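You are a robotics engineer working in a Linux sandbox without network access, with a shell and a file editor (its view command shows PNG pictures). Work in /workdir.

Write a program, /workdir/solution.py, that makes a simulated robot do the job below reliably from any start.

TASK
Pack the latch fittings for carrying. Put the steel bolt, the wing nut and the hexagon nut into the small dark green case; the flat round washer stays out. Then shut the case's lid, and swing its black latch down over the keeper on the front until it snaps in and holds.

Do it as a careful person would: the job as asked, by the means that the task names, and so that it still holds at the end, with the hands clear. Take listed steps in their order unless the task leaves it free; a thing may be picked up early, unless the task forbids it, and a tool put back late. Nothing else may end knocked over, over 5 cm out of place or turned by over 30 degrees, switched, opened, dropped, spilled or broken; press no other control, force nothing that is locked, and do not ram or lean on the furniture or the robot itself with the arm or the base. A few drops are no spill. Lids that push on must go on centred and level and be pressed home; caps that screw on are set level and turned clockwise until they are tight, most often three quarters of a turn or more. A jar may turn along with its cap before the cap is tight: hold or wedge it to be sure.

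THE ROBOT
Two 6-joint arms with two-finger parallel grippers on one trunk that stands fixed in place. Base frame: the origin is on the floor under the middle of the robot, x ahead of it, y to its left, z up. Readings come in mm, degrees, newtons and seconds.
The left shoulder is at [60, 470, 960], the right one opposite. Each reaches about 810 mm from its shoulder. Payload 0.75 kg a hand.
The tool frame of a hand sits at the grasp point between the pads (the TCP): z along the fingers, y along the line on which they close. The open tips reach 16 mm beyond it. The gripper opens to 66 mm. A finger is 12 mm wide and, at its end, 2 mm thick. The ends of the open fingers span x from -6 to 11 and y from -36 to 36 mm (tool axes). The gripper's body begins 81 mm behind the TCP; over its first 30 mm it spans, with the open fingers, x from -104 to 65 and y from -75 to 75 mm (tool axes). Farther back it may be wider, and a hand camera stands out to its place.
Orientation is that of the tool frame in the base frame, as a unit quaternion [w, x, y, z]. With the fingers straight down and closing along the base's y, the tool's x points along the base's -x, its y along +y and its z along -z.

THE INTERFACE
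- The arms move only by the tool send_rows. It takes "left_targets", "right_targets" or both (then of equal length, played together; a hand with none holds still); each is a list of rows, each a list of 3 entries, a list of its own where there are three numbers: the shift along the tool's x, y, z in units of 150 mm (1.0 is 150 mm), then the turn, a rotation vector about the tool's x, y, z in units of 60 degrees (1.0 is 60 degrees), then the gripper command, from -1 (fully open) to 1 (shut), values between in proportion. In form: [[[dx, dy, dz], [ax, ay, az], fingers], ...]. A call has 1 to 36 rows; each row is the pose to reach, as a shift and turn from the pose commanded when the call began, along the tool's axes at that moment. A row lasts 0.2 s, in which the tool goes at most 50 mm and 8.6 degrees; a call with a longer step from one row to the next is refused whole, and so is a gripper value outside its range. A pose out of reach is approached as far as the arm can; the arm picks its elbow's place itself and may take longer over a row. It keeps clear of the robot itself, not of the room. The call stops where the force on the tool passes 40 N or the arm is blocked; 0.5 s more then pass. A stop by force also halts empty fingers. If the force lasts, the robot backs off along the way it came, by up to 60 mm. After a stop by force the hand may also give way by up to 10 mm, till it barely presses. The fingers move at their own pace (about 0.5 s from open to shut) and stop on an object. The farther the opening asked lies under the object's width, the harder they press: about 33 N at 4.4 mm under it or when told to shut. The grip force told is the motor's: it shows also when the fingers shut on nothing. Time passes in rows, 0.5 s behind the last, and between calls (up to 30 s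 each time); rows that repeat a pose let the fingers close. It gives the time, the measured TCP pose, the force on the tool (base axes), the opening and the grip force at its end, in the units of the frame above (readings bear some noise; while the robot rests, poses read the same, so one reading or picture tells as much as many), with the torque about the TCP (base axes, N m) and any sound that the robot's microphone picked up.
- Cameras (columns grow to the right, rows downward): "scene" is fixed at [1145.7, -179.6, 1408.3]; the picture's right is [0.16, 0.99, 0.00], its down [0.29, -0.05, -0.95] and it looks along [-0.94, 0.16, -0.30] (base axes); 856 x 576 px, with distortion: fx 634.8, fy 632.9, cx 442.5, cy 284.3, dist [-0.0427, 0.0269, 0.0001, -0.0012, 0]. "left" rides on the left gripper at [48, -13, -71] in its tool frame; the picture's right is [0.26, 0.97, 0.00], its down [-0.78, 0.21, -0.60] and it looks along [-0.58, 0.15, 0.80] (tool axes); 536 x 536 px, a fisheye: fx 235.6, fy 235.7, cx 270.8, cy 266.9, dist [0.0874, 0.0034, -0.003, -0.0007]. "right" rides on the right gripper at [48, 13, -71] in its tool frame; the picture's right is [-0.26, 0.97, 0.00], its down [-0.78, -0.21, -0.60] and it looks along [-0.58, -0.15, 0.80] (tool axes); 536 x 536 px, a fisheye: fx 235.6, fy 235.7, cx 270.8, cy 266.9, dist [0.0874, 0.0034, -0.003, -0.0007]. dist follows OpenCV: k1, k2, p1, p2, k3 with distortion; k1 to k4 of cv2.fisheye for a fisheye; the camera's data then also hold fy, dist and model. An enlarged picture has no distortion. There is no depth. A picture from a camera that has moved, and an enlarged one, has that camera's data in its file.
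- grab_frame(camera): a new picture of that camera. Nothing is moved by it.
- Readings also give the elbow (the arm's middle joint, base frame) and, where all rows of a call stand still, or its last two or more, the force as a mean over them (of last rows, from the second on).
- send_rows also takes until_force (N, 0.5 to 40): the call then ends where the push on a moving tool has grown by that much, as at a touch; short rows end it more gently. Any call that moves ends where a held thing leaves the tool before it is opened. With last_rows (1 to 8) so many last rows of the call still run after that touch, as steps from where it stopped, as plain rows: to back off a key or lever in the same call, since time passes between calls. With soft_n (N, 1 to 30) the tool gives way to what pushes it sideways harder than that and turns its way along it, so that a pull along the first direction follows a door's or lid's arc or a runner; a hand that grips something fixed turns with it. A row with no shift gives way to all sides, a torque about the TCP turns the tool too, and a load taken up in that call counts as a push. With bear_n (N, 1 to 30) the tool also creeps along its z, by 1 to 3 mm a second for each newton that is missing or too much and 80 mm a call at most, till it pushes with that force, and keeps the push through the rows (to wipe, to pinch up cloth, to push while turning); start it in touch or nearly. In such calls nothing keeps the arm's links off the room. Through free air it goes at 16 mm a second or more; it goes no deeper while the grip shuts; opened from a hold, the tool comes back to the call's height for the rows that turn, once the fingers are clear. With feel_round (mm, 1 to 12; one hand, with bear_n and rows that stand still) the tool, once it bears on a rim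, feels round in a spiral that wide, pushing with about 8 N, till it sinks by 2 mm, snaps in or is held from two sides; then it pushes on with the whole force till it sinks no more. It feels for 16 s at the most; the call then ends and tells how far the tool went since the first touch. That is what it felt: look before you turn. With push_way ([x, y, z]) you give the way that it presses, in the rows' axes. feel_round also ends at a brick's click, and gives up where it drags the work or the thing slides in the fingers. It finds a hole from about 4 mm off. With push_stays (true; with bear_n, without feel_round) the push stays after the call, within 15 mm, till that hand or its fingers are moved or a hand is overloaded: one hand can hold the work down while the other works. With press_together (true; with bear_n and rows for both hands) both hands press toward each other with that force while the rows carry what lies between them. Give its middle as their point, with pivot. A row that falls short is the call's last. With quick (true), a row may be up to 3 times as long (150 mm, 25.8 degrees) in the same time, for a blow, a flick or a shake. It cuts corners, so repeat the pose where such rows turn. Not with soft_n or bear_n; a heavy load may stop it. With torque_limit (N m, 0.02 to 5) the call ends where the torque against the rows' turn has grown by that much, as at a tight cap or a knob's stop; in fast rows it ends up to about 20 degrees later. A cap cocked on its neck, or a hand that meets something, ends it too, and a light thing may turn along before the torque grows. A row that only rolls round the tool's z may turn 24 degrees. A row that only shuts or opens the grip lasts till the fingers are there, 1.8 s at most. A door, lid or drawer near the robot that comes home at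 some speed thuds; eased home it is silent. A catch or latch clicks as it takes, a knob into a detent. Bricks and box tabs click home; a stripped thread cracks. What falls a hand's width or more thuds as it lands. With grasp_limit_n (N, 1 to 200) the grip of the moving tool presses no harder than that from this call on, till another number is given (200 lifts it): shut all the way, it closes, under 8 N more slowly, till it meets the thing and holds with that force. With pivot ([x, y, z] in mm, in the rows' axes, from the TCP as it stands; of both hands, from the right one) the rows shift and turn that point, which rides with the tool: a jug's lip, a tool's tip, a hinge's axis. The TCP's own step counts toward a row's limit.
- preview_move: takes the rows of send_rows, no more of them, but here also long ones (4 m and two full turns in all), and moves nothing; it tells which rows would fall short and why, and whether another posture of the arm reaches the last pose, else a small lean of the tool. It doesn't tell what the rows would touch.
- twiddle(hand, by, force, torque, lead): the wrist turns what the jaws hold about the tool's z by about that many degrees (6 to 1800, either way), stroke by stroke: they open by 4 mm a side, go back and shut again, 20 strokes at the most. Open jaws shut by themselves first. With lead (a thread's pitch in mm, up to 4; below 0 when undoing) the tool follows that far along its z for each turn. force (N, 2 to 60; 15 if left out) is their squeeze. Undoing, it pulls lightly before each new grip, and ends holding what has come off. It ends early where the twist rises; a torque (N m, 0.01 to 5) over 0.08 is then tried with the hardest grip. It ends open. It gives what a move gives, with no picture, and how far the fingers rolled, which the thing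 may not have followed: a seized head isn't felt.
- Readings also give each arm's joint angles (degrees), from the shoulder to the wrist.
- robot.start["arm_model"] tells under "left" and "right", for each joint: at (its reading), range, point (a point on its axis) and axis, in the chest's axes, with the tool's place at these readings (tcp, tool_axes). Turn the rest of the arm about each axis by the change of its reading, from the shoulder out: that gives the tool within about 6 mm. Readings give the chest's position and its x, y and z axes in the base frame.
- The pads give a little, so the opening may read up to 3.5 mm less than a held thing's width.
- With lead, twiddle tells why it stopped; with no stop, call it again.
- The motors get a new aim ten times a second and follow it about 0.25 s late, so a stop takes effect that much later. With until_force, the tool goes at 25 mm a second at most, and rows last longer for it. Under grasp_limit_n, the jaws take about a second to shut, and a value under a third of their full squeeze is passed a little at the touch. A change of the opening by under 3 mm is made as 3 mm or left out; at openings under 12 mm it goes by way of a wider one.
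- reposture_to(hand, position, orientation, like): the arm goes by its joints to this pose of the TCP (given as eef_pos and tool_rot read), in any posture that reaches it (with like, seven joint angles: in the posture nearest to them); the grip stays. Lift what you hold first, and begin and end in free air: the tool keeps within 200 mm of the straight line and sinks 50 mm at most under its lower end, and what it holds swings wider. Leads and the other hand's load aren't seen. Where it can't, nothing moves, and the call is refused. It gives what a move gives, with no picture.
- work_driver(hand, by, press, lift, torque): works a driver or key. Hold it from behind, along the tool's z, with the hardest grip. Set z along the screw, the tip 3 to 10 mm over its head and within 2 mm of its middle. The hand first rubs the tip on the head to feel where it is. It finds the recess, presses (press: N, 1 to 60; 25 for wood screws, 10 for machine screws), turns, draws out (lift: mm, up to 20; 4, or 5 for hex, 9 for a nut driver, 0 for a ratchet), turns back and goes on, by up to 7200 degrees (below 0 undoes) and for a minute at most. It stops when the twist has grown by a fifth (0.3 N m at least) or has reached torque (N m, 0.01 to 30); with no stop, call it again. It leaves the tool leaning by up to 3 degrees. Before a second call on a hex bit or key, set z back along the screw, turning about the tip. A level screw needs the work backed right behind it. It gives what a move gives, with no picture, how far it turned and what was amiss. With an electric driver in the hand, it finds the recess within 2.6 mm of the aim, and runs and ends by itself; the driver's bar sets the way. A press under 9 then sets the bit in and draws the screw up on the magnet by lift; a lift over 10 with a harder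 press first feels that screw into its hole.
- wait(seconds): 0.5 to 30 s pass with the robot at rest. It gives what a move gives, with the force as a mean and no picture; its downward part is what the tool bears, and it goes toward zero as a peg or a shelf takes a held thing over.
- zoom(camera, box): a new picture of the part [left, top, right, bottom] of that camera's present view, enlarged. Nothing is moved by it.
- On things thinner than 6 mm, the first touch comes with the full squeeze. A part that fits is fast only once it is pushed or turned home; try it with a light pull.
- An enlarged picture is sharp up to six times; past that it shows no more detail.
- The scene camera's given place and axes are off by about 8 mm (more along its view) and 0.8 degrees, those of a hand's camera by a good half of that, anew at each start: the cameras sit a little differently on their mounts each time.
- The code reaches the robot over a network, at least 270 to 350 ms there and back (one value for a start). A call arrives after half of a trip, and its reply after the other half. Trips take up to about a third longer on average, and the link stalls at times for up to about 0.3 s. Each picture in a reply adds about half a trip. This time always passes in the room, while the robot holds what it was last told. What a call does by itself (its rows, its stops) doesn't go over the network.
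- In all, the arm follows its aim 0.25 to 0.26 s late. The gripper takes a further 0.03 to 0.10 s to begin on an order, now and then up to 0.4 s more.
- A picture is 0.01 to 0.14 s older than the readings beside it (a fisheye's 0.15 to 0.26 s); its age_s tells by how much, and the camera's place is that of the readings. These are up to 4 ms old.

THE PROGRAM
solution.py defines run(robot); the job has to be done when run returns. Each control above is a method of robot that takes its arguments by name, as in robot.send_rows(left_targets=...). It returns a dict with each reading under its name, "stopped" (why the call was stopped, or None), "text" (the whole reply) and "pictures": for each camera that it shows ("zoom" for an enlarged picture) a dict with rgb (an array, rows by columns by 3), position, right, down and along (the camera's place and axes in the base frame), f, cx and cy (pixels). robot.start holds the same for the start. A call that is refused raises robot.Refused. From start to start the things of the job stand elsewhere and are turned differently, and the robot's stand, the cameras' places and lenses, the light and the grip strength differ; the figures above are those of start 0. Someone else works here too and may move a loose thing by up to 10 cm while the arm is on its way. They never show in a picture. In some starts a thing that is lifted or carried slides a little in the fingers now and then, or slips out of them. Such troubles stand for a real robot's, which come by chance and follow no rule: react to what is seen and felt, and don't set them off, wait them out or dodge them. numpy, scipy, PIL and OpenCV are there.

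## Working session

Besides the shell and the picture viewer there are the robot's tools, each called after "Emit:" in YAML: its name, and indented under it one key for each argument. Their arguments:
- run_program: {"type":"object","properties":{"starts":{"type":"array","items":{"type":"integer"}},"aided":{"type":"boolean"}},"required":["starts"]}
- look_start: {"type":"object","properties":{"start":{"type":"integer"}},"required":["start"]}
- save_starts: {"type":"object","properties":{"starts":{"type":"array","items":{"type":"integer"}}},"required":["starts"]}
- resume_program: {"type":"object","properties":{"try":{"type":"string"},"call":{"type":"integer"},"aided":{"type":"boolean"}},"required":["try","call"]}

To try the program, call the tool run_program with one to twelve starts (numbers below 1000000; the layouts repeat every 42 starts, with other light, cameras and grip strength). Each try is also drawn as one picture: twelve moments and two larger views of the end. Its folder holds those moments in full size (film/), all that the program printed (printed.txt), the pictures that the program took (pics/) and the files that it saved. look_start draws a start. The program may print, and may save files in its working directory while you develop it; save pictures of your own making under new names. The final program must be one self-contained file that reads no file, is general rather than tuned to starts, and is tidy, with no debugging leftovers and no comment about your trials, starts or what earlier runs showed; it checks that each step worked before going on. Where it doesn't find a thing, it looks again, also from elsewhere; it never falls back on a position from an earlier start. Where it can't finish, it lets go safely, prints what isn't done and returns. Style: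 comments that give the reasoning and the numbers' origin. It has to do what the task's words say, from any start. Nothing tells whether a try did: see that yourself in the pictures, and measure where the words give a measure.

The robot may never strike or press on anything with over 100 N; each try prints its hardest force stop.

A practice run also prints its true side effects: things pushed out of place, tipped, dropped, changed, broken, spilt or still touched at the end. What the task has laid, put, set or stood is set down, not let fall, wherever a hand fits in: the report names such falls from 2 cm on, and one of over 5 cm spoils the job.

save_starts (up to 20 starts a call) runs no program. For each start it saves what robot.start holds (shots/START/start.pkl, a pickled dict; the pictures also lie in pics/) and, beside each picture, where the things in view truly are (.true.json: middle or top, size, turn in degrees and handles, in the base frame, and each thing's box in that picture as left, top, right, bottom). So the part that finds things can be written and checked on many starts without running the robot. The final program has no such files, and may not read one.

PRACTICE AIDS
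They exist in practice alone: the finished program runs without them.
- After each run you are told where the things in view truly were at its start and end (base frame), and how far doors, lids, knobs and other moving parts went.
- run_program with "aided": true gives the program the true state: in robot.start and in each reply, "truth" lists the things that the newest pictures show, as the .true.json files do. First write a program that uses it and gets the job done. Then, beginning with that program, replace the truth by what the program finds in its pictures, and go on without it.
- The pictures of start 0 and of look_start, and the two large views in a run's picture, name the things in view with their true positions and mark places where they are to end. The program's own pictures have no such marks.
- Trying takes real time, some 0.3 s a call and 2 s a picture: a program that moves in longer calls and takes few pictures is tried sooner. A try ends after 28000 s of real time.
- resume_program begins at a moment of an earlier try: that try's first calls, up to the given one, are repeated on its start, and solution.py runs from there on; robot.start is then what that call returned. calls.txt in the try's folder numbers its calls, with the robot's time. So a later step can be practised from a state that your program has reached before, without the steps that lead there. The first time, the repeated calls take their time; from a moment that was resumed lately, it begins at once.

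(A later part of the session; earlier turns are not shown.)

Emit:
run_program:
  starts: [97,139,181,223,105,106,84,85,87,88,93,122]
  aided: true

```text
start 97: the program ran to its end; ended at 879 s after 297 calls; force stops 0; side effects: none; picture: runs/056_start97/film.png
truly, at the start (base frame, mm): bolt middle [256.0, 72.0, 930.0], turned 147.0 degrees; small case middle [475.0, -212.0, 958.0], turned -92.0 degrees; wing nut middle [242.0, -279.0, 931.0], turned 27.0 degrees; nut middle [352.0, 60.0, 925.0], turned -42.0 degrees; small case lid middle [578.0, -216.0, 1054.0], turned to 105.0 degrees (shut 0.0, open 105.0); small case latch middle [596.0, -217.0, 1139.0], turned to 80.0 degrees (shut 0.0, open 80.0); glue spreader middle [525.0, 405.0, 1021.0], turned -65.0 degrees; cut-off glue bottle middle [525.0, 405.0, 885.0], turned -90.0 degrees; laminate chip middle [340.0, -515.0, 751.0], turned -30.0 degrees; used sanding disc middle [485.0, 255.0, 851.0], turned -90.0 degrees; grinder pad middle [485.0, 255.0, 844.0], turned to 0.0 degrees (shut 0.0, open 360.0); laminate chip middle [440.0, 425.0, 751.0], turned 30.0 degrees; laminate chip middle [425.0, 335.0, 751.0], turned -65.0 degrees; staple gun lever middle [523.0, 742.0, 878.0], turned to -0.0 degrees (shut 0.0, open 24.0)
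truly, at the end (base frame, mm): small case middle [496.0, -172.0, 958.0], turned -102.0 degrees; small case lid middle [501.0, -173.0, 1015.0], turned to -0.0 degrees (shut 0.0, open 105.0); small case latch middle [430.0, -158.0, 987.0], turned to -0.0 degrees (shut 0.0, open 80.0); glue spreader middle [525.0, 405.0, 1021.0], turned -65.0 degrees; washer middle [450.0, -360.0, 922.0], turned -90.0 degrees; cut-off glue bottle middle [525.0, 405.0, 885.0], turned -90.0 degrees; laminate chip middle [340.0, -515.0, 751.0], turned -30.0 degrees; used sanding disc middle [485.0, 255.0, 851.0], turned -90.0 degrees; grinder pad middle [485.0, 255.0, 844.0], turned to 0.0 degrees (shut 0.0, open 360.0)
truly, parts that move: small case lid turns from 0 (shut) to 105 (open) degrees: 105 at the start, -0 to 105 on the way, -0 at the end; small case latch turns from 0 (shut) to 80 (open) degrees: 80 at the start, -0 to 80 on the way, -0 at the end; grinder pad turns from 0 (shut) to 360 (open) degrees: 0 at the start, 0 to 0 on the way, 0 at the end; staple gun lever turns from 0 (shut) to 24 (open) degrees: -0 at the start, -0 to -0 on the way, -0 at the end; grinder switch slides from 0 (shut) to 11 (open) mm: 0 at the start, 0 to 0 on the way, 0 at the end
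['bolt', 'wing nut', 'nut'] ['click'] 298 120 1994

start 139: the program ran to its end; ended at 389 s after 128 calls; force stops 0; side effects: none; picture: runs/056_start139/film.png
truly, at the start (base frame, mm): bolt middle [256.0, 72.0, 930.0], turned 147.0 degrees; small case middle [475.0, -212.0, 958.0], turned -92.0 degrees; wing nut middle [242.0, -279.0, 931.0], turned 27.0 degrees; nut middle [352.0, 60.0, 925.0], turned -42.0 degrees; small case lid middle [578.0, -216.0, 1054.0], turned to 105.0 degrees (shut 0.0, open 105.0); small case latch middle [596.0, -217.0, 1139.0], turned to 80.0 degrees (shut 0.0, open 80.0); glue spreader middle [525.0, 405.0, 1021.0], turned -65.0 degrees; washer middle [450.0, -360.0, 922.0], turned -90.0 degrees; cut-off glue bottle middle [525.0, 405.0, 885.0], turned -90.0 degrees; laminate chip middle [340.0, -515.0, 751.0], turned -30.0 degrees; used sanding disc middle [485.0, 255.0, 851.0], turned -90.0 degrees; grinder pad middle [485.0, 255.0, 844.0], turned to 0.0 degrees (shut 0.0, open 360.0); laminate chip middle [440.0, 425.0, 751.0], turned 30.0 degrees; laminate chip middle [425.0, 335.0, 751.0], turned -65.0 degrees; staple gun lever middle [523.0, 742.0, 878.0], turned to -0.0 degrees (shut 0.0, open 24.0)
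truly, at the end (base frame, mm): bolt middle [469.0, -222.0, 934.0], turned 170.0 degrees; small case middle [482.0, -205.0, 958.0], turned -95.0 degrees; wing nut middle [487.0, -189.0, 935.0], turned -179.0 degrees; nut middle [519.0, -216.0, 929.0], turned 60.0 degrees; small case lid middle [487.0, -205.0, 1015.0], turned to -0.0 degrees (shut 0.0, open 105.0); small case latch middle [415.0, -199.0, 987.0], turned to -0.0 degrees (shut 0.0, open 80.0); glue spreader middle [525.0, 405.0, 1021.0], turned -65.0 degrees; washer middle [450.0, -360.0, 922.0], turned -90.0 degrees; cut-off glue bottle middle [525.0, 405.0, 885.0], turned -90.0 degrees; laminate chip middle [340.0, -515.0, 751.0], turned -30.0 degrees; used sanding disc middle [485.0, 255.0, 851.0], turned -90.0 degrees; grinder pad middle [485.0, 255.0, 844.0], turned to 0.0 degrees (shut 0.0, open 360.0); laminate chip middle [440.0, 425.0, 751.0], turned 30.0 degrees; laminate chip middle [425.0, 335.0, 751.0], turned -65.0 degrees; staple gun lever middle [523.0, 742.0, 878.0], turned to -0.0 degrees (shut 0.0, open 24.0)
truly, parts that move: small case lid turns from 0 (shut) to 105 (open) degrees: 105 at the start, -0 to 105 on the way, -0 at the end; small case latch turns from 0 (shut) to 80 (open) degrees: 80 at the start, -0 to 80 on the way, -0 at the end; grinder pad turns from 0 (shut) to 360 (open) degrees: 0 at the start, 0 to 0 on the way, 0 at the end; staple gun lever turns from 0 (shut) to 24 (open) degrees: -0 at the start, -0 to -0 on the way, -0 at the end; grinder switch slides from 0 (shut) to 11 (open) mm: 0 at the start, 0 to 0 on the way, 0 at the end
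['bolt', 'wing nut', 'nut'] ['click'] 129 47 1072

start 181: the program ran to its end; ended at 525 s after 165 calls; force stops 0; side effects: none; picture: runs/056_start181/film.png
truly, at the start (base frame, mm): bolt middle [256.0, 72.0, 930.0], turned 147.0 degrees; small case middle [475.0, -212.0, 958.0], turned -92.0 degrees; wing nut middle [242.0, -279.0, 931.0], turned 27.0 degrees; nut middle [352.0, 60.0, 925.0], turned -42.0 degrees; small case lid middle [578.0, -216.0, 1054.0], turned to 105.0 degrees (shut 0.0, open 105.0); small case latch middle [596.0, -217.0, 1139.0], turned to 80.0 degrees (shut 0.0, open 80.0); glue spreader middle [525.0, 405.0, 1021.0], turned -65.0 degrees; washer middle [450.0, -360.0, 922.0], turned -90.0 degrees; cut-off glue bottle middle [525.0, 405.0, 885.0], turned -90.0 degrees; laminate chip middle [340.0, -515.0, 751.0], turned -30.0 degrees; used sanding disc middle [485.0, 255.0, 851.0], turned -90.0 degrees; grinder pad middle [485.0, 255.0, 844.0], turned to 0.0 degrees (shut 0.0, open 360.0); laminate chip middle [440.0, 425.0, 751.0], turned 30.0 degrees; laminate chip middle [425.0, 335.0, 751.0], turned -65.0 degrees
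truly, at the end (base frame, mm): bolt middle [476.0, -221.0, 932.0], turned 160.0 degrees; small case middle [481.0, -206.0, 958.0], turned -94.0 degrees; wing nut middle [488.0, -194.0, 935.0], turned 170.0 degrees; nut middle [526.0, -208.0, 929.0], turned 45.0 degrees; small case lid middle [486.0, -206.0, 1015.0], turned to -0.0 degrees (shut 0.0, open 105.0); small case latch middle [414.0, -201.0, 987.0], turned to -0.0 degrees (shut 0.0, open 80.0); glue spreader middle [525.0, 405.0, 1021.0], turned -65.0 degrees; washer middle [450.0, -360.0, 922.0], turned -90.0 degrees; cut-off glue bottle middle [525.0, 405.0, 885.0], turned -90.0 degrees; laminate chip middle [340.0, -515.0, 751.0], turned -30.0 degrees; used sanding disc middle [485.0, 255.0, 851.0], turned -90.0 degrees; grinder pad middle [485.0, 255.0, 844.0], turned to 0.0 degrees (shut 0.0, open 360.0); laminate chip middle [440.0, 425.0, 751.0], turned 30.0 degrees
truly, parts that move: small case lid turns from 0 (shut) to 105 (open) degrees: 105 at the start, -0 to 105 on the way, -0 at the end; small case latch turns from 0 (shut) to 80 (open) degrees: 80 at the start, -0 to 80 on the way, -0 at the end; grinder pad turns from 0 (shut) to 360 (open) degrees: 0 at the start, 0 to 0 on the way, 0 at the end; grinder switch slides from 0 (shut) to 11 (open) mm: 0 at the start, 0 to 0 on the way, 0 at the end
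['bolt', 'wing nut', 'nut'] ['click'] 166 82 1407

start 223: the program ran to its end; ended at 600 s after 218 calls; force stops 0; side effects: bit case was pushed out of place; picture: runs/056_start223/film.png
truly, at the start (base frame, mm): bolt middle [256.0, 72.0, 930.0], turned 147.0 degrees; small case middle [475.0, -212.0, 958.0], turned -92.0 degrees; wing nut middle [242.0, -279.0, 931.0], turned 27.0 degrees; nut middle [352.0, 60.0, 925.0], turned -42.0 degrees; small case lid middle [578.0, -216.0, 1054.0], turned to 105.0 degrees (shut 0.0, open 105.0); small case latch middle [596.0, -217.0, 1139.0], turned to 80.0 degrees (shut 0.0, open 80.0); glue spreader middle [525.0, 405.0, 1021.0], turned -65.0 degrees; cut-off glue bottle middle [525.0, 405.0, 885.0], turned -90.0 degrees; laminate chip middle [340.0, -515.0, 751.0], turned -30.0 degrees; used sanding disc middle [485.0, 255.0, 851.0], turned -90.0 degrees; grinder pad middle [485.0, 255.0, 844.0], turned to 0.0 degrees (shut 0.0, open 360.0); laminate chip middle [440.0, 425.0, 751.0], turned 30.0 degrees; laminate chip middle [425.0, 335.0, 751.0], turned -65.0 degrees
truly, at the end (base frame, mm): bolt middle [522.0, -171.0, 933.0], turned -8.0 degrees; small case middle [500.0, -154.0, 958.0], turned -95.0 degrees; wing nut middle [506.0, -134.0, 935.0], turned 165.0 degrees; nut middle [487.0, -142.0, 929.0], turned 54.0 degrees; small case lid middle [505.0, -154.0, 1015.0], turned to -0.0 degrees (shut 0.0, open 105.0); small case latch middle [432.0, -148.0, 987.0], turned to -0.0 degrees (shut 0.0, open 80.0); glue spreader middle [525.0, 405.0, 1021.0], turned -65.0 degrees; washer middle [450.0, -360.0, 922.0], turned -90.0 degrees; cut-off glue bottle middle [525.0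, 405.0, 885.0], turned -90.0 degrees; laminate chip middle [340.0, -515.0, 751.0], turned -30.0 degrees; used sanding disc middle [485.0, 255.0, 851.0], turned -90.0 degrees; grinder pad middle [485.0, 255.0, 844.0], turned to 0.0 degrees (shut 0.0, open 360.0); laminate chip middle [425.0, 335.0, 751.0], turned -65.0 degrees
truly, parts that move: small case lid turns from 0 (shut) to 105 (open) degrees: 105 at the start, -0 to 105 on the way, -0 at the end; small case latch turns from 0 (shut) to 80 (open) degrees: 80 at the start, -0 to 80 on the way, -0 at the end; grinder pad turns from 0 (shut) to 360 (open) degrees: 0 at the start, 0 to 0 on the way, 0 at the end; grinder switch slides from 0 (shut) to 11 (open) mm: 0 at the start, 0 to 0 on the way, 0 at the end
['bolt', 'wing nut', 'nut'] ['click'] 219 45 1658

start 105: the program ran to its end; ended at 436 s after 154 calls; force stops 0; side effects: none; picture: runs/056_start105/film.png
truly, at the start (base frame, mm): bolt middle [466.0, 53.0, 930.0], turned -27.0 degrees; small case middle [527.0, -88.0, 958.0], turned -95.0 degrees; wing nut middle [349.0, -224.0, 931.0], turned 122.0 degrees; nut middle [582.0, 155.0, 925.0], turned 106.0 degrees; small case lid middle [629.0, -97.0, 1054.0], turned to 105.0 degrees (shut 0.0, open 105.0); small case latch middle [648.0, -99.0, 1139.0], turned to 80.0 degrees (shut 0.0, open 80.0); glue spreader middle [625.0, 505.0, 1021.0], turned -65.0 degrees; washer middle [550.0, -260.0, 922.0], turned -90.0 degrees; cut-off glue bottle middle [625.0, 505.0, 885.0], turned -90.0 degrees; used sanding disc middle [585.0, 355.0, 851.0], turned -90.0 degrees; laminate chip middle [440.0, -415.0, 751.0], turned -30.0 degrees; grinder pad middle [585.0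, 355.0, 844.0], turned to 0.0 degrees (shut 0.0, open 360.0)
truly, at the end (base frame, mm): small case middle [519.0, -70.0, 958.0], turned -95.0 degrees; small case lid middle [524.0, -71.0, 1015.0], turned to -0.0 degrees (shut 0.0, open 105.0); small case latch middle [451.0, -64.0, 987.0], turned to -0.0 degrees (shut 0.0, open 80.0); glue spreader middle [625.0, 505.0, 1021.0], turned -65.0 degrees; washer middle [550.0, -260.0, 922.0], turned -90.0 degrees; cut-off glue bottle middle [625.0, 505.0, 885.0], turned -90.0 degrees; used sanding disc middle [585.0, 355.0, 851.0], turned -90.0 degrees; grinder pad middle [585.0, 355.0, 844.0], turned to 0.0 degrees (shut 0.0, open 360.0); laminate chip middle [440.0, -415.0, 751.0], turned -30.0 degrees
truly, parts that move: small case lid turns from 0 (shut) to 105 (open) degrees: 105 at the start, -0 to 105 on the way, -0 at the end; small case latch turns from 0 (shut) to 80 (open) degrees: 80 at the start, -0 to 80 on the way, -0 at the end; grinder pad turns from 0 (shut) to 360 (open) degrees: 0 at the start, 0 to 0 on the way, 0 at the end
['bolt', 'wing nut', 'nut'] ['click'] 155 49 1298

start 106: the program ran to its end; ended at 433 s after 147 calls; force stops 0; side effects: none; picture: runs/056_start106/film.png
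truly, at the start (base frame, mm): bolt middle [541.0, 174.0, 930.0], turned 42.0 degrees; small case middle [456.0, -83.0, 958.0], turned -94.0 degrees; wing nut middle [639.0, -202.0, 931.0], turned 122.0 degrees; nut middle [675.0, 222.0, 925.0], turned -177.0 degrees; small case lid middle [559.0, -91.0, 1054.0], turned to 105.0 degrees (shut 0.0, open 105.0); small case latch middle [577.0, -92.0, 1139.0], turned to 80.0 degrees (shut 0.0, open 80.0); glue spreader middle [675.0, 555.0, 1021.0], turned -65.0 degrees
truly, at the end (base frame, mm): bolt middle [463.0, -48.0, 934.0], turned -2.0 degrees; small case middle [445.0, -65.0, 958.0], turned -91.0 degrees; wing nut middle [477.0, -69.0, 935.0], turned 11.0 degrees; nut middle [427.0, -67.0, 929.0], turned 160.0 degrees; small case lid middle [450.0, -66.0, 1015.0], turned to -0.0 degrees (shut 0.0, open 105.0); small case latch middle [377.0, -64.0, 987.0], turned to -0.0 degrees (shut 0.0, open 80.0); glue spreader middle [675.0, 555.0, 1021.0], turned -65.0 degrees
truly, parts that move: small case lid turns from 0 (shut) to 105 (open) degrees: 105 at the start, -0 to 105 on the way, -0 at the end; small case latch turns from 0 (shut) to 80 (open) degrees: 80 at the start, -0 to 80 on the way, -0 at the end; grinder pad turns from 0 (shut) to 360 (open) degrees: 0 at the start, 0 to 0 on the way, 0 at the end
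['bolt', 'wing nut', 'nut'] ['click'] 148 36 1268

start 84: the program ran to its end; ended at 373 s after 125 calls; force stops 0; side effects: none; picture: runs/056_start84/film.png
truly, at the start (base frame, mm): bolt middle [360.0, 289.0, 930.0], turned 89.0 degrees; small case middle [405.0, 66.0, 958.0], turned -84.0 degrees; wing nut middle [292.0, -53.0, 931.0], turned 144.0 degrees; nut middle [473.0, 324.0, 925.0], turned 71.0 degrees; small case lid middle [507.0, 77.0, 1054.0], turned to 105.0 degrees (shut 0.0, open 105.0); small case latch middle [526.0, 79.0, 1139.0], turned to 80.0 degrees (shut 0.0, open 80.0); glue spreader middle [575.0, 655.0, 1021.0], turned -65.0 degrees; used sanding disc middle [535.0, 505.0, 851.0], turned -90.0 degrees; grinder pad middle [535.0, 505.0, 844.0], turned to 0.0 degrees (shut 0.0, open 360.0); cut-off glue bottle middle [575.0, 655.0, 885.0], turned -90.0 degrees
truly, at the end (base frame, mm): bolt middle [401.0, 85.0, 934.0], turned -167.0 degrees; small case middle [413.0, 64.0, 958.0], turned -84.0 degrees; wing nut middle [424.0, 46.0, 935.0], turned 1.0 degrees; nut middle [447.0, 67.0, 929.0], turned -57.0 degrees; small case lid middle [418.0, 65.0, 1015.0], turned to -0.0 degrees (shut 0.0, open 105.0); small case latch middle [345.0, 58.0, 987.0], turned to -0.0 degrees (shut 0.0, open 80.0); used sanding disc middle [535.0, 505.0, 851.0], turned -90.0 degrees
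truly, parts that move: small case lid turns from 0 (shut) to 105 (open) degrees: 105 at the start, -0 to 105 on the way, -0 at the end; small case latch turns from 0 (shut) to 80 (open) degrees: 80 at the start, -0 to 80 on the way, -0 at the end; grinder pad turns from 0 (shut) to 360 (open) degrees: 0 at the start, 0 to 0 on the way, 0 at the end
['bolt', 'wing nut', 'nut'] ['click'] 126 37 1013

start 85: the program ran to its end; ended at 431 s after 141 calls; force stops 0; side effects: none; picture: runs/056_start85/film.png
truly, at the start (base frame, mm): bolt middle [405.0, 249.0, 930.0], turned -127.0 degrees; small case middle [475.0, 56.0, 958.0], turned -98.0 degrees; wing nut middle [516.0, -149.0, 931.0], turned -177.0 degrees; nut middle [464.0, 229.0, 925.0], turned 121.0 degrees; small case lid middle [577.0, 42.0, 1054.0], turned to 105.0 degrees (shut 0.0, open 105.0); small case latch middle [595.0, 40.0, 1139.0], turned to 80.0 degrees (shut 0.0, open 80.0); glue spreader middle [575.0, 655.0, 1021.0], turned -65.0 degrees; used sanding disc middle [535.0, 505.0, 851.0], turned -90.0 degrees; grinder pad middle [535.0, 505.0, 844.0], turned to 0.0 degrees (shut 0.0, open 360.0); cut-off glue bottle middle [575.0, 655.0, 885.0], turned -90.0 degrees
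truly, at the end (base frame, mm): bolt middle [475.0, 73.0, 932.0], turned 177.0 degrees; small case middle [468.0, 52.0, 958.0], turned -98.0 degrees; wing nut middle [485.0, 29.0, 935.0], turned -11.0 degrees; nut middle [462.0, 47.0, 929.0], turned -137.0 degrees; small case lid middle [473.0, 51.0, 1015.0], turned to -0.0 degrees (shut 0.0, open 105.0); small case latch middle [401.0, 62.0, 987.0], turned to -0.0 degrees (shut 0.0, open 80.0); glue spreader middle [575.0, 655.0, 1021.0], turned -65.0 degrees; used sanding disc middle [535.0, 505.0, 851.0], turned -90.0 degrees; grinder pad middle [535.0, 505.0, 844.0], turned to 0.0 degrees (shut 0.0, open 360.0); cut-off glue bottle middle [575.0, 655.0, 885.0], turned -90.0 degrees
truly, parts that move: small case lid turns from 0 (shut) to 105 (open) degrees: 105 at the start, -0 to 105 on the way, -0 at the end; small case latch turns from 0 (shut) to 80 (open) degrees: 80 at the start, -0 to 80 on the way, -0 at the end; grinder pad turns from 0 (shut) to 360 (open) degrees: 0 at the start, 0 to 0 on the way, 0 at the end
['bolt', 'wing nut', 'nut'] ['click'] 142 42 1186

start 87: the program ran to its end; ended at 462 s after 151 calls; force stops 0; side effects: none; picture: runs/056_start87/film.png
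truly, at the start (base frame, mm): bolt middle [421.0, 170.0, 930.0], turned 46.0 degrees; small case middle [472.0, -43.0, 958.0], turned -91.0 degrees; wing nut middle [524.0, -256.0, 931.0], turned 85.0 degrees; nut middle [603.0, 152.0, 925.0], turned 17.0 degrees; small case lid middle [575.0, -45.0, 1054.0], turned to 105.0 degrees (shut 0.0, open 105.0); small case latch middle [593.0, -45.0, 1139.0], turned to 80.0 degrees (shut 0.0, open 80.0); glue spreader middle [575.0, 555.0, 1021.0], turned -65.0 degrees; used sanding disc middle [535.0, 405.0, 851.0], turned -90.0 degrees; grinder pad middle [535.0, 405.0, 844.0], turned to 0.0 degrees (shut 0.0, open 360.0); cut-off glue bottle middle [575.0, 555.0, 885.0], turned -90.0 degrees; washer middle [500.0, -210.0, 922.0], turned -90.0 degrees; laminate chip middle [390.0, -365.0, 751.0], turned -30.0 degrees; laminate chip middle [475.0, 485.0, 751.0], turned -65.0 degrees
truly, at the end (base frame, mm): bolt middle [481.0, -5.0, 934.0], turned 6.0 degrees; small case middle [468.0, -27.0, 958.0], turned -89.0 degrees; wing nut middle [481.0, -45.0, 935.0], turned -1.0 degrees; nut middle [504.0, -24.0, 929.0], turned -122.0 degrees; small case lid middle [473.0, -27.0, 1015.0], turned to -0.0 degrees (shut 0.0, open 105.0); small case latch middle [400.0, -28.0, 987.0], turned to -0.0 degrees (shut 0.0, open 80.0); glue spreader middle [575.0, 555.0, 1021.0], turned -65.0 degrees; used sanding disc middle [535.0, 405.0, 851.0], turned -90.0 degrees; cut-off glue bottle middle [575.0, 555.0, 885.0], turned -90.0 degrees; washer middle [500.0, -210.0, 922.0], turned -90.0 degrees; laminate chip middle [390.0, -365.0, 751.0], turned -30.0 degrees
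truly, parts that move: small case lid turns from 0 (shut) to 105 (open) degrees: 105 at the start, -0 to 105 on the way, -0 at the end; small case latch turns from 0 (shut) to 80 (open) degrees: 80 at the start, -0 to 80 on the way, -0 at the end; grinder pad turns from 0 (shut) to 360 (open) degrees: 0 at the start, 0 to 0 on the way, 0 at the end
['bolt', 'wing nut', 'nut'] ['click'] 152 37 1299

start 88: the program ran to its end; ended at 400 s after 133 calls; force stops 0; side effects: none; picture: runs/056_start88/film.png
truly, at the start (base frame, mm): bolt middle [334.0, 219.0, 930.0], turned 100.0 degrees; small case middle [435.0, 0.0, 958.0], turned -90.0 degrees; wing nut middle [370.0, -228.0, 931.0], turned -48.0 degrees; nut middle [557.0, 179.0, 925.0], turned 141.0 degrees; small case lid middle [538.0, 0.0, 1054.0], turned to 105.0 degrees (shut 0.0, open 105.0); small case latch middle [556.0, 0.0, 1139.0], turned to 80.0 degrees (shut 0.0, open 80.0); glue spreader middle [575.0, 605.0, 1021.0], turned -65.0 degrees; used sanding disc middle [535.0, 455.0, 851.0], turned -90.0 degrees; grinder pad middle [535.0, 455.0, 844.0], turned to 0.0 degrees (shut 0.0, open 360.0); cut-off glue bottle middle [575.0, 605.0, 885.0], turned -90.0 degrees; washer middle [500.0, -160.0, 922.0], turned -90.0 degrees; laminate chip middle [390.0, -315.0, 751.0], turned -30.0 degrees; laminate chip middle [475.0, 535.0, 751.0], turned -65.0 degrees
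truly, at the end (base frame, mm): small case middle [444.0, 3.0, 958.0], turned -88.0 degrees; small case lid middle [449.0, 3.0, 1015.0], turned to -0.0 degrees (shut 0.0, open 105.0); small case latch middle [375.0, 0.0, 987.0], turned to -0.0 degrees (shut 0.0, open 80.0); glue spreader middle [575.0, 605.0, 1021.0], turned -65.0 degrees; used sanding disc middle [535.0, 455.0, 851.0], turned -90.0 degrees; grinder pad middle [535.0, 455.0, 844.0], turned to 0.0 degrees (shut 0.0, open 360.0); cut-off glue bottle middle [575.0, 605.0, 885.0], turned -90.0 degrees; washer middle [500.0, -160.0, 922.0], turned -90.0 degrees; laminate chip middle [390.0, -315.0, 751.0], turned -30.0 degrees
truly, parts that move: small case lid turns from 0 (shut) to 105 (open) degrees: 105 at the start, -0 to 105 on the way, -0 at the end; small case latch turns from 0 (shut) to 80 (open) degrees: 80 at the start, 0 to 80 on the way, -0 at the end; grinder pad turns from 0 (shut) to 360 (open) degrees: 0 at the start, 0 to 0 on the way, 0 at the end
['bolt', 'wing nut', 'nut'] ['click'] 134 48 1067

start 93: the program ran to its end; ended at 324 s after 105 calls; force stops 0; side effects: none; picture: runs/056_start93/film.png
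truly, at the start (base frame, mm): bolt middle [326.0, 267.0, 930.0], turned -37.0 degrees; small case middle [342.0, 99.0, 958.0], turned -94.0 degrees; wing nut middle [381.0, -109.0, 931.0], turned -75.0 degrees; nut middle [388.0, 219.0, 925.0], turned -155.0 degrees; small case lid middle [445.0, 92.0, 1054.0], turned to 105.0 degrees (shut 0.0, open 105.0); small case latch middle [463.0, 90.0, 1139.0], turned to 80.0 degrees (shut 0.0, open 80.0); glue spreader middle [575.0, 705.0, 1021.0], turned -65.0 degrees; used sanding disc middle [535.0, 555.0, 851.0], turned -90.0 degrees; grinder pad middle [535.0, 555.0, 844.0], turned to 0.0 degrees (shut 0.0, open 360.0)
truly, at the end (base frame, mm): bolt middle [343.0, 75.0, 933.0], turned 172.0 degrees; small case middle [351.0, 102.0, 958.0], turned -94.0 degrees; wing nut middle [350.0, 119.0, 935.0], turned 174.0 degrees; nut middle [375.0, 110.0, 929.0], turned -63.0 degrees; small case lid middle [356.0, 101.0, 1015.0], turned to -0.0 degrees (shut 0.0, open 105.0); small case latch middle [283.0, 107.0, 987.0], turned to -0.0 degrees (shut 0.0, open 80.0); glue spreader middle [575.0, 705.0, 1021.0], turned -65.0 degrees; used sanding disc middle [535.0, 555.0, 851.0], turned -90.0 degrees; grinder pad middle [535.0, 555.0, 844.0], turned to 0.0 degrees (shut 0.0, open 360.0); cut-off glue bottle middle [575.0, 705.0, 885.0], turned -90.0 degrees
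truly, parts that move: small case lid turns from 0 (shut) to 105 (open) degrees: 105 at the start, -0 to 105 on the way, -0 at the end; small case latch turns from 0 (shut) to 80 (open) degrees: 80 at the start, -0 to 80 on the way, -0 at the end; grinder pad turns from 0 (shut) to 360 (open) degrees: 0 at the start, 0 to 0 on the way, 0 at the end
['bolt', 'wing nut', 'nut'] ['click'] 106 28 940

start 122: the program ran to its end; ended at 380 s after 121 calls; force stops 0; side effects: none; picture: runs/056_start122/film.png
truly, at the start (base frame, mm): bolt middle [326.0, 214.0, 930.0], turned -55.0 degrees; small case middle [492.0, 83.0, 958.0], turned -99.0 degrees; wing nut middle [324.0, -182.0, 931.0], turned 8.0 degrees; nut middle [443.0, 307.0, 925.0], turned 125.0 degrees; small case lid middle [594.0, 66.0, 1054.0], turned to 105.0 degrees (shut 0.0, open 105.0); small case latch middle [612.0, 63.0, 1139.0], turned to 80.0 degrees (shut 0.0, open 80.0); glue spreader middle [575.0, 655.0, 1021.0], turned -65.0 degrees; used sanding disc middle [535.0, 505.0, 851.0], turned -90.0 degrees; grinder pad middle [535.0, 505.0, 844.0], turned to 0.0 degrees (shut 0.0, open 360.0); cut-off glue bottle middle [575.0, 655.0, 885.0], turned -90.0 degrees
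truly, at the end (base frame, mm): bolt middle [479.0, 61.0, 934.0], turned 163.0 degrees; small case middle [480.0, 77.0, 958.0], turned -103.0 degrees; wing nut middle [487.0, 118.0, 930.0], turned -26.0 degrees; nut middle [515.0, 86.0, 929.0], turned -12.0 degrees; small case lid middle [485.0, 76.0, 1015.0], turned to -0.0 degrees (shut 0.0, open 105.0); small case latch middle [414.0, 93.0, 987.0], turned to -0.0 degrees (shut 0.0, open 80.0); glue spreader middle [575.0, 655.0, 1021.0], turned -65.0 degrees; used sanding disc middle [535.0, 505.0, 851.0], turned -90.0 degrees; grinder pad middle [535.0, 505.0, 844.0], turned to 0.0 degrees (shut 0.0, open 360.0); cut-off glue bottle middle [575.0, 655.0, 885.0], turned -90.0 degrees
truly, parts that move: small case lid turns from 0 (shut) to 105 (open) degrees: 105 at the start, -0 to 105 on the way, -0 at the end; small case latch turns from 0 (shut) to 80 (open) degrees: 80 at the start, -0 to 80 on the way, -0 at the end; grinder pad turns from 0 (shut) to 360 (open) degrees: 0 at the start, 0 to 0 on the way, 0 at the end; grinder switch slides from 0 (shut) to 11 (open) mm: 0 at the start, 0 to 0 on the way, 0 at the end
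['bolt', 'wing nut', 'nut'] ['click'] 122 30 1036
```

```bash
cd /workdir && python dev/verdict.py 056 && sed -i "s/03\[1-8\]_start/'+sys.argv[1]+'_start/" dev/t_sq.py && python dev/t_sq.py 056
```

```text
start105 IN [(15, -10, 13), (30, 23, 14), (25, 7, 8)] case moved 20 0 washer 0 slides 2 drops 0 sweeps 1 latch 1 thud 0 exam 26 calls 155
start106 IN [(17, 17, 13), (32, -3, 14), (-17, -2, 8)] case moved 21 3 washer 0 slides 3 drops 0 sweeps 1 latch 1 thud 0 exam 13 calls 148
start122 IN [(2, -15, 13), (-2, 41, 9), (32, 16, 8)] case moved 13 -4 washer 0 slides 2 drops 0 sweeps 1 latch 1 thud 0 exam 10 calls 122
start139 IN [(-11, -18, 13), (3, 16, 14), (37, -7, 8)] case moved 10 -3 washer 0 slides 0 drops 0 sweeps 1 latch 1 thud 0 exam 26 calls 129
start181 IN [(-3, -15, 11), (6, 12, 14), (45, 1, 8)] case moved 8 -2 washer 0 slides 0 drops 0 sweeps 1 latch 1 thud 1 exam 57 calls 166
start223 IN [(23, -15, 12), (4, 20, 14), (-13, 10, 8)] case moved 63 -3 washer 0 slides 0 drops 0 sweeps 1 latch 5 thud 0 exam 16 calls 219
start84 IN [(-9, 22, 13), (9, -19, 14), (34, 0, 8)] case moved 8 0 washer 0 slides 0 drops 0 sweeps 1 latch 1 thud 0 exam 19 calls 126
start85 IN [(4, 21, 11), (20, -20, 14), (-5, -5, 8)] case moved 8 0 washer 0 slides 2 drops 0 sweeps 1 latch 1 thud 0 exam 18 calls 142
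start87 IN [(13, 21, 13), (12, -18, 14), (36, 2, 8)] case moved 16 2 washer 0 slides 4 drops 0 sweeps 1 latch 1 thud 0 exam 13 calls 152
start88 IN [(-10, 2, 12), (31, -21, 14), (37, -8, 12)] case moved 9 2 washer 0 slides 0 drops 0 sweeps 1 latch 1 thud 0 exam 29 calls 134
start93 IN [(-6, -27, 12), (-2, 16, 14), (23, 9, 8)] case moved 9 0 washer 0 slides 0 drops 0 sweeps 1 latch 1 thud 0 exam 12 calls 106
start97 IN [(14, 16, 13), (9, -13, 14), (12, -12, 20)] case moved 45 -10 washer 0 slides 0 drops 0 sweeps 1 latch 4 thud 0 exam 78 calls 298
s/056_start105 l az -11 tilt 66 q4 54 F 21 n 5 z [52. 54. 54. 52. 46.] y [-4. 11.]
s/056_start106 l az -4 tilt 64 q4 68 F 26 n 6 z [50. 50. 53. 53. 49. 44.] y [-2. 12.]
s/056_start122 l az 0 tilt 59 q4 42 F 21 n 5 z [47. 48. 51. 51. 50.] y [-2.  5.]
s/056_start139 l az -46 tilt 75 q4 17 F 21 n 5 z [53. 54. 54. 53. 52.] y [-2.  9.]
s/056_start181 l az -47 tilt 74 q4 18 F 21 n 5 z [53. 54. 54. 54. 53.] y [-4.  7.]
s/056_start223 l az -44 tilt 74 q4 21 F 36 n 43 z [55. 56. 56. 56. 55. 54. 55. 55. 62. 62. 62. 64. 62. 61. 60. 61. 61. 63. 62. 62. 62. 61. 61. 61. 52. 52. 52. 52. 52. 51. 51. 51. 51. 57. 58. 62. 61. 60. 57. 57. 52. 45. 37.] y [-4. 19.]
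ns/056_start84 r az 1 tilt 60 q4 69 F 26 n 6 z [49. 50. 51. 50. 48. 42.] y [-5.  9.]
ns/056_start85 l az -2 tilt 62 q4 52 F 26 n 6 z [47. 50. 51. 50. 49. 46.] y [-3. 12.]
ns/056_start87 l az -3 tilt 58 q4 66 F 31 n 7 z [47. 48. 49. 49. 47. 44. 41.] y [-2. 10.]
ns/056_start88 l az 1 tilt 63 q4 71 F 21 n 5 z [48. 49. 50. 48. 47.] y [-4.  7.]
ns/056_start93 l az -2 tilt 60 q4 66 F 26 n 6 z [46. 46. 47. 48. 46. 43.] y [-3. 11.]
ns/056_start97 l az -46 tilt 74 q4 18 F 36 n 33 z [54. 56. 56. 55. 55. 55. 55. 54. 60. 60. 60. 60. 59. 59. 58. 58. 52. 54. 54. 53. 53. 53. 52. 52. 51. 52. 53. 54. 52. 52. 52. 51. 51.] y [-1. 14.]
```

```bash
cd /workdir && for s in 223 97; do grep -A200 "\] latch " runs/056_start$s/notes.txt | sed 's/array//g' | cut -c1-210 | awk '/squeeze (5|15|26|36)/||!/squeeze/' | head -60; echo; done
```

```text
[88 p30] latch right [(0.1, 36, 6), (2.3, 18, 8)]
[90 p31] case right 0 [(0, 118, 142)] (1, ([-0.1, -2.6, -0.6, -0.2, -0.2,  0.3,  0.1,  0.3,  0.3]))
[95 p32] case left 0 [(0, 179, 253)] (6, ([-7.1, -3.5, -2.6, -0.3,  0.5, -3. , -0.3,  0.8,  0.9]))
[97 p33] case left 0 [(0, 117, 186)] (4, ([-1.6, -1.7, -0.3,  0.2,  0.2,  0.7, -0.2,  1.8, -0.4]))
[101 p33]   squeeze 5 (([-70.,   1.,  56.]), ([  5., -22.,  -1.])) (([61., -0., 83.]), ([-17.,  -2.,   1.])) [485.0, -209.0, 958.0] -93.0 t0 lid 0.1 latch 5.6
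[103 p33]   squeeze 15 (([-69.,   5.,  56.]), ([ -6., -22.,  -1.])) (([61.,  1., 82.]), ([-7., -3.,  2.])) [486.0, -207.0, 959.0] -94.0 t0 lid -0.0 latch 4.8
[105 p33]   squeeze 26 (([-69.,   8.,  54.]), ([-15., -25.,   1.])) (([60.,  4., 82.]), ([10., -4.,  5.])) [485.0, -203.0, 958.0] -94.0 t0 lid -0.0 latch 4.3
[107 p33]    REPLY stopped in row 4 (left hand): the arm was blocked; the commanded pose is now the measured one []
[107 p33]   squeeze 36 (([-73.,   9.,  55.]), ([-3.,  4.,  0.])) (([57.,  9., 82.]), ([-5., -0.,  0.])) [483.0, -200.0, 958.0] -93.0 t0 lid -0.0 latch 5.7
[113 p33] latch right [(0.1, 35, 6), (2.2, 19, 8)]
[115 p34]    TRUE bolt [493.0, -229.0, 933.0] -> [500.0, -219.0, 933.0] -4.0 60
[115 p34]    TRUE small case [476.0, -212.0, 958.0] -> [483.0, -200.0, 958.0] -93.0 0
[115 p34]    TRUE wing nut [482.0, -198.0, 935.0] -> [489.0, -187.0, 935.0] 170.0 0
[115 p34]    TRUE nut [465.0, -207.0, 929.0] -> [472.0, -196.0, 929.0] 59.0 0
[115 p34] case right 0 [(0, 125, 160)] (48, ([-0.3, -4.1, -0.3, -0.1,  0. , -0.2,  6.1,  6.7, -0.2]))
[115 p34] case right 25 [(0, 138, 160)] (0, ([ 0. ,  0.1, -0.1, -0.1,  0. ,  0. ,  6.2, 10.9, -0.1]))
[121 p35] case left 0 [(0, 185, 253)] (3, ([-1.4,  0.2,  0.9,  0.1, -0.6, -0. ,  0.4, -0. ,  0.2]))
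[123 p36] case left 0 [(0, 124, 171)] (2, ([ 0.6, -0.9, -0.7, -0. ,  0.1,  0.2, -0.7,  0.8, -0.3]))
[128 p36]   squeeze 5 (([-73.,   1.,  62.]), ([  6., -23.,  -4.])) (([58.,  2., 78.]), ([-17.,  -3.,   3.])) [487.0, -199.0, 959.0] -94.0 t0 lid 0.0 latch 5.7
[130 p36]   squeeze 15 (([-70.,   6.,  64.]), ([ -3., -24.,  -6.])) (([59.,  4., 78.]), ([ 9., -4.,  4.])) [489.0, -196.0, 960.0] -95.0 t1 lid -0.0 latch 5.2
[132 p36]   squeeze 26 (([-71.,   9.,  61.]), ([-14., -18.,  -2.])) (([58.,  6., 78.]), ([16., -6.,  6.])) [489.0, -193.0, 959.0] -95.0 t0 lid -0.0 latch 4.8
[134 p36]    REPLY stopped in row 4 (left hand): the arm was blocked; the commanded pose is now the measured one []
[134 p36]   squeeze 36 (([-76.,  10.,  61.]), ([-2.,  5.,  0.])) (([54., 13., 76.]), ([-6.,  0., -1.])) [484.0, -189.0, 959.0] -92.0 t0 lid -0.0 latch 5.5
[140 p36] latch right [(0.1, 36, 6), (1.6, 25, 8)]
[142 p37]    TRUE bolt [500.0, -219.0, 933.0] -> [503.0, -207.0, 933.0] -5.0 60
[142 p37]    TRUE small case [483.0, -200.0, 958.0] -> [483.0, -189.0, 958.0] -93.0 0
[142 p37]    TRUE wing nut [489.0, -187.0, 935.0] -> [490.0, -174.0, 935.0] 170.0 0
[142 p37]    TRUE nut [472.0, -196.0, 929.0] -> [473.0, -183.0, 929.0] 58.0 0
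[142 p37] case right 0 [(0, 139, 162)] (36, ([ 0.2, -3.3,  0.2, -0.2,  0.1,  0. ,  1.1,  7.4,  0.1]))
[142 p37] case right 25 [(0, 138, 162)] (0, ([ 0. , -0. ,  0. ,  0. ,  0. ,  0. ,  1. , 11.6,  0.3]))
[147 p38] case left 0 [(0, 189, 250)] (7, ([-2.1,  1.4, -0.3, -0.4, -0.7,  0. ,  0.3,  0.1,  0.5]))
[149 p39] case left 0 [(0, 124, 180)] (2, ([ 0.6, -0.9,  0.3,  0. ,  0. ,  0.2, -0.5,  0.6, -0.4]))
[153 p39]   squeeze 5 (([-70.,   1.,  63.]), ([  6., -24.,  -1.])) (([60.,  0., 88.]), ([13.,  0., -0.])) [492.0, -187.0, 958.0] -94.0 t0 lid 0.1 latch 5.7
[155 p39]   squeeze 15 (([-69.,   5.,  62.]), ([ -7., -15.,  -0.])) (([60.,  1., 87.]), ([ 1., -3.,  3.])) [493.0, -184.0, 959.0] -95.0 t0 lid -0.0 latch 5.0
[157 p39]   squeeze 26 (([-69.,  10.,  61.]), ([-13., -22.,  -2.])) (([60.,  4., 86.]), ([ 3., -7.,  8.])) [493.0, -181.0, 958.0] -96.0 t0 lid -0.0 latch 4.9
[159 p39]    REPLY stopped in row 4 (left hand): the arm was blocked (hand on something outside); the commanded pose is now the measured one []
[159 p39]   squeeze 36 (([-73.,  13.,  61.]), ([-5.,  7., -0.])) (([57.,  8., 85.]), ([-9.,  0., -0.])) [490.0, -177.0, 958.0] -95.0 t0 lid -0.0 latch 5.7
[164 p39] latch right [(0.1, 36, 6), (1.1, 31, 8)]
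[166 p40]    TRUE bolt [503.0, -207.0, 933.0] -> [510.0, -196.0, 933.0] -7.0 60
[166 p40]    TRUE small case [483.0, -189.0, 958.0] -> [490.0, -177.0, 958.0] -95.0 0
[166 p40]    TRUE wing nut [490.0, -174.0, 935.0] -> [498.0, -161.0, 935.0] 167.0 0
[166 p40]    TRUE nut [473.0, -183.0, 929.0] -> [481.0, -170.0, 929.0] 56.0 0
[166 p40] case right 0 [(0, 98, 162)] (32, ([-1.4, -3.1, -0. , -0.1, -0. ,  0.1,  3.1,  6.1, -0.3]))
[166 p40] case right 25 [(0, 122, 161)] (0, ([-0. , -0. ,  0. ,  0. ,  0. ,  0. ,  6.9, 10.8, -2.6]))
[171 p41] case left 0 [(0, 150, 190)] (1, ([-0.4,  0.6,  0.8, -0.2,  0.1, -0. , -0. , -0.2,  0.3]))
[173 p42] case left 0 [(0, 134, 177)] (6, ([ 0.5, -1.2, -0.5,  0. ,  0. ,  0.5, -0.3,  0.7, -1.2]))
[178 p42]   squeeze 5 (([-72.,   2.,  52.]), ([  6., -23.,  -9.])) (([62.,  4., 88.]), ([-17.,  -3.,  -0.])) [499.0, -176.0, 958.0] -97.0 t0 lid -0.0 latch 5.5
[180 p42]   squeeze 15 (([-71.,   4.,  52.]), ([ -6., -15.,  -7.])) (([62.,  6., 87.]), ([-4., -6.,  6.])) [499.0, -174.0, 959.0] -97.0 t0 lid -0.0 latch 4.8
[182 p42]   squeeze 26 (([-71.,   8.,  51.]), ([-13., -20.,  -3.])) (([61.,  9., 84.]), ([18., -6.,  9.])) [499.0, -170.0, 958.0] -97.0 t0 lid -0.0 latch 4.2
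[184 p42]   squeeze 36 (([-73.,  11.,  51.]), ([-22., -19.,  -0.])) (([58., 14., 82.]), ([13., -8.,  8.])) [497.0, -167.0, 958.0] -96.0 t0 lid -0.0 latch 3.8
[185 p42]    REPLY stopped in row 3 (left hand): the arm was blocked (hand on something outside); the commanded pose is now the measured one []
[185 p42]   squeeze 36 (([-75.,  10.,  51.]), ([-2.,  3.,  0.])) (([58., 14., 82.]), ([-5., -1.,  0.])) [497.0, -167.0, 958.0] -96.0 t0 lid -0.0 latch 5.6
[190 p42] latch right [(0.1, 38, 6), (0.7, 34, 9)]
[192 p43]    TRUE bolt [510.0, -196.0, 933.0] -> [518.0, -185.0, 933.0] -9.0 60
[192 p43]    TRUE small case [490.0, -177.0, 958.0] -> [497.0, -167.0, 958.0] -96.0 0
[192 p43]    TRUE wing nut [498.0, -161.0, 935.0] -> [506.0, -149.0, 935.0] 166.0 0
[192 p43]    TRUE nut [481.0, -170.0, 929.0] -> [489.0, -157.0, 929.0] 54.0 0
[192 p43] case right 0 [(0, 212, 287)] (26, ([-3.8, -4.3, -1. ,  0.1,  0. ,  0.1,  2.9,  4.1, -0. ]))
[192 p43] case right 25 [(0, 216, 287)] (0, ([ 0. , -0.1, -0.7,  0.1, -0.1, -0. ,  7.3,  8.8, -0. ]))
[197 p44] case left 0 [(0, 167, 235)] (6, ([-1.6, -0.8, -1.7, -0.2, -0.8,  0.2,  2.2,  0.3, -0.5]))

[191 p108] latch right [(0.1, 35, 6), (2.3, 19, 8)]
[193 p109] case right 0 [(0, 136, 191)] (1, ([ 1.5, -0.3,  0.8,  0.3,  0.2,  0.1, -0.1, -0. , -0.3]))
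[198 p110] case left 0 [(0, 168, 218)] (3, ([-8. , -3.8, -0.2, -0.6, -0.2, -0.8,  2.3,  2.7,  0.2]))
[200 p111] case left 0 [(0, 109, 159)] (0, ([-0.1, -0.6,  0.2,  0.1,  0.1,  0.2, -0.4,  0.7,  0. ]))
[206 p111]   squeeze 5 (([-71.,   2.,  56.]), ([  2., -21.,  -4.])) (([58.,  1., 80.]), ([-7., -2.,  2.])) [483.0, -211.0, 958.0] -94.0 t0 lid -0.0 latch 5.5
[208 p111]   squeeze 15 (([-70.,   6.,  55.]), ([ -4., -23.,  -2.])) (([58.,  3., 80.]), ([-7., -4.,  2.])) [484.0, -208.0, 958.0] -94.0 t0 lid -0.0 latch 4.7
[210 p111]   squeeze 26 (([-70.,   9.,  55.]), ([-19.,  -8.,   0.])) (([58.,  5., 80.]), ([-2., -6.,  4.])) [483.0, -206.0, 958.0] -94.0 t0 lid -0.0 latch 4.3
[212 p111]    REPLY stopped in row 4 (left hand): the arm was blocked; the commanded pose is now the measured one []
[212 p111]   squeeze 36 (([-72.,   9.,  54.]), ([-3.,  4.,  0.])) (([57.,  7., 80.]), ([-8., -0., -0.])) [483.0, -204.0, 958.0] -94.0 t0 lid -0.0 latch 5.7
[218 p111] latch right [(0.1, 36, 6), (2.1, 20, 8)]
[220 p112]    TRUE bolt [490.0, -196.0, 934.0] -> [497.0, -189.0, 934.0] -9.0 0
[220 p112]    TRUE small case [475.0, -212.0, 958.0] -> [483.0, -204.0, 958.0] -94.0 0
[220 p112]    TRUE wing nut [485.0, -225.0, 935.0] -> [492.0, -218.0, 935.0] 169.0 0
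[220 p112]    TRUE nut [487.0, -225.0, 941.0] -> [494.0, -218.0, 941.0] 62.0 34
[220 p112] case right 0 [(0, 136, 208)] (25, ([-0.8, -3.3,  0.6, -0.1, -0.2, -0.1,  4.8,  4. , -0.5]))
[220 p112] case right 25 [(0, 132, 210)] (1, ([-0.2, -0.1,  0.7, -0.1, -0.2, -0. ,  5.8,  7.6, -1. ]))
[225 p113] case left 0 [(0, 162, 238)] (1, ([-0.6, -0.2, -0. ,  0. , -0.2,  0.2,  0.6,  0.1, -0.4]))
[227 p114] case left 0 [(0, 126, 161)] (0, ([-0.1,  0. ,  0.3,  0. ,  0.1,  0. ,  0.1,  0. , -0.1]))
[232 p114]   squeeze 5 (([-72.,   0.,  60.]), ([  6., -21.,  -4.])) (([59.,  2., 83.]), ([-6., -2.,  2.])) [489.0, -203.0, 958.0] -96.0 t0 lid -0.0 latch 5.6
[234 p114]   squeeze 15 (([-71.,   3.,  60.]), ([ -6., -15.,  -2.])) (([59.,  3., 82.]), ([ 0., -4.,  5.])) [490.0, -201.0, 959.0] -96.0 t0 lid -0.0 latch 5.0
[236 p114]   squeeze 26 (([-71.,   7.,  59.]), ([-16., -16.,  -0.])) (([58.,  5., 82.]), ([15., -6.,  8.])) [490.0, -198.0, 958.0] -97.0 t0 lid -0.0 latch 4.5
[238 p114]    REPLY stopped in row 4 (left hand): the arm was blocked; the commanded pose is now the measured one []
[238 p114]   squeeze 36 (([-74.,   9.,  58.]), ([-3.,  6., -1.])) (([57.,  9., 82.]), ([-5., -1.,  0.])) [488.0, -195.0, 958.0] -96.0 t0 lid -0.0 latch 5.7
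[244 p114] latch right [(0.1, 36, 6), (1.7, 23, 8)]
[246 p115]    TRUE bolt [497.0, -189.0, 934.0] -> [504.0, -180.0, 934.0] -11.0 0
[246 p115]    TRUE small case [483.0, -204.0, 958.0] -> [488.0, -195.0, 958.0] -96.0 0
[246 p115]    TRUE wing nut [492.0, -218.0, 935.0] -> [497.0, -209.0, 935.0] 167.0 0
[246 p115]    TRUE nut [494.0, -218.0, 941.0] -> [499.0, -208.0, 941.0] 60.0 34
[246 p115] case right 0 [(0, 192, 278)] (22, ([-1.6, -4. , -0.8, -0. , -0.2,  0.4,  1.8,  3.7, -1. ]))
[246 p115] case right 25 [(0, 192, 278)] (2, ([ 0. , -0. , -0.6, -0. , -0.3, -0. ,  4.5,  8.5, -1.5]))
[250 p116] case left 0 [(0, 175, 225)] (4, ([-0.8, -1.2, -0.9,  0.1, -0.5,  0.1,  1.4,  0.6, -0.5]))
[252 p117] case left 0 [(0, 133, 166)] (1, ([ 0.5,  0.2,  0.8, -0.1,  0.2, -0. , -0.1, -0.2, -0.1]))
[256 p117]   squeeze 5 (([-71.,   1.,  54.]), ([  6., -23.,  -4.])) (([63.,  7., 90.]), ([-3., -2.,  1.])) [496.0, -194.0, 958.0] -98.0 t0 lid 0.2 latch 5.6
[258 p117]   squeeze 15 (([-70.,   7.,  53.]), ([ -3., -22.,  -3.])) (([64., 10., 89.]), ([ 4., -3.,  7.])) [497.0, -190.0, 959.0] -99.0 t0 lid -0.0 latch 4.8
[260 p117]   squeeze 26 (([-70.,  11.,  53.]), ([-14., -19.,   2.])) (([63., 12., 89.]), ([14., -7.,  9.])) [497.0, -187.0, 958.0] -100.0 t0 lid -0.0 latch 4.3
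[262 p117]   squeeze 36 (([-70.,  12.,  52.]), ([-24., -14.,  -1.])) (([62., 14., 88.]), ([22., -9., 10.])) [497.0, -186.0, 958.0] -100.0 t0 lid -0.0 latch 3.7
[263 p117]    REPLY stopped in row 4 (left hand): the arm was blocked; the commanded pose is now the measured one []
[263 p117]   squeeze 36 (([-74.,  14.,  51.]), ([-5.,  7.,  0.])) (([61., 16., 88.]), ([8., 1., 1.])) [496.0, -184.0, 958.0] -99.0 t0 lid -0.0 latch 5.6
[269 p117] latch right [(0.1, 38, 6), (1.3, 27, 8)]
[271 p118]    TRUE bolt [504.0, -180.0, 934.0] -> [512.0, -170.0, 934.0] -14.0 0
[271 p118]    TRUE small case [488.0, -195.0, 958.0] -> [496.0, -184.0, 958.0] -99.0 0
[271 p118]    TRUE wing nut [497.0, -209.0, 935.0] -> [503.0, -198.0, 935.0] 164.0 0
[271 p118]    TRUE nut [499.0, -208.0, 941.0] -> [506.0, -198.0, 941.0] 56.0 34
[271 p118] case right 0 [(0, 79, 205)] (4, ([-1.2, -1.2,  1.1, -0.1, -0. , -0. ,  1.7,  1.2,  0.5]))
[271 p118] case right 25 [(0, 215, 266)] (2, ([-0.1, -0.1,  1.4, -0.2, -0.1, -0. ,  9.3, 11.7, -2.9]))
[276 p119] case left 0 [(0, 203, 231)] (2, ([ 0.3,  0.5, -0.7, -0.1, -0.4,  0.2, -0.6,  0.2, -0.1]))
[278 p120] case left 0 [(0, 145, 178)] (1, ([ 0.6, -0. ,  0.7,  0.1,  0. , -0.1, -0.3, -0. ,  0.2]))
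[284 p120]   squeeze 5 (([-76.,   3.,  53.]), ([  7., -22.,  -9.])) (([56.,  6., 80.]), ([ 8., -2.,  4.])) [500.0, -183.0, 958.0] -101.0 t0 lid 0.2 latch 5.6
[286 p120]   squeeze 15 (([-75.,   6.,  52.]), ([ -2., -20.,  -8.])) (([55.,  6., 79.]), ([10., -4.,  5.])) [500.0, -181.0, 959.0] -101.0 t0 lid -0.0 latch 4.8
[288 p120]   squeeze 26 (([-75.,  12.,  52.]), ([-10., -19.,  -4.])) (([55.,  9., 79.]), ([20., -7.,  8.])) [500.0, -177.0, 958.0] -103.0 t0 lid -0.0 latch 4.1
[290 p120]    REPLY None ['heard: click']
[290 p120]   squeeze 36 (([-75.,  14.,  51.]), ([-26.,  -9.,  -2.])) (([51., 13., 79.]), ([ 14., -11.,   9.])) [498.0, -173.0, 958.0] -102.0 t0 lid -0.0 latch 0.3
[291 p120]   released (([-78.,  15.,  49.]), ([-2.,  5.,  1.])) (([51., 14., 78.]), ([ 8., -0.,  5.])) [497.0, -172.0, 958.0] -102.0 t0 lid 0.1 latch 0.2
```

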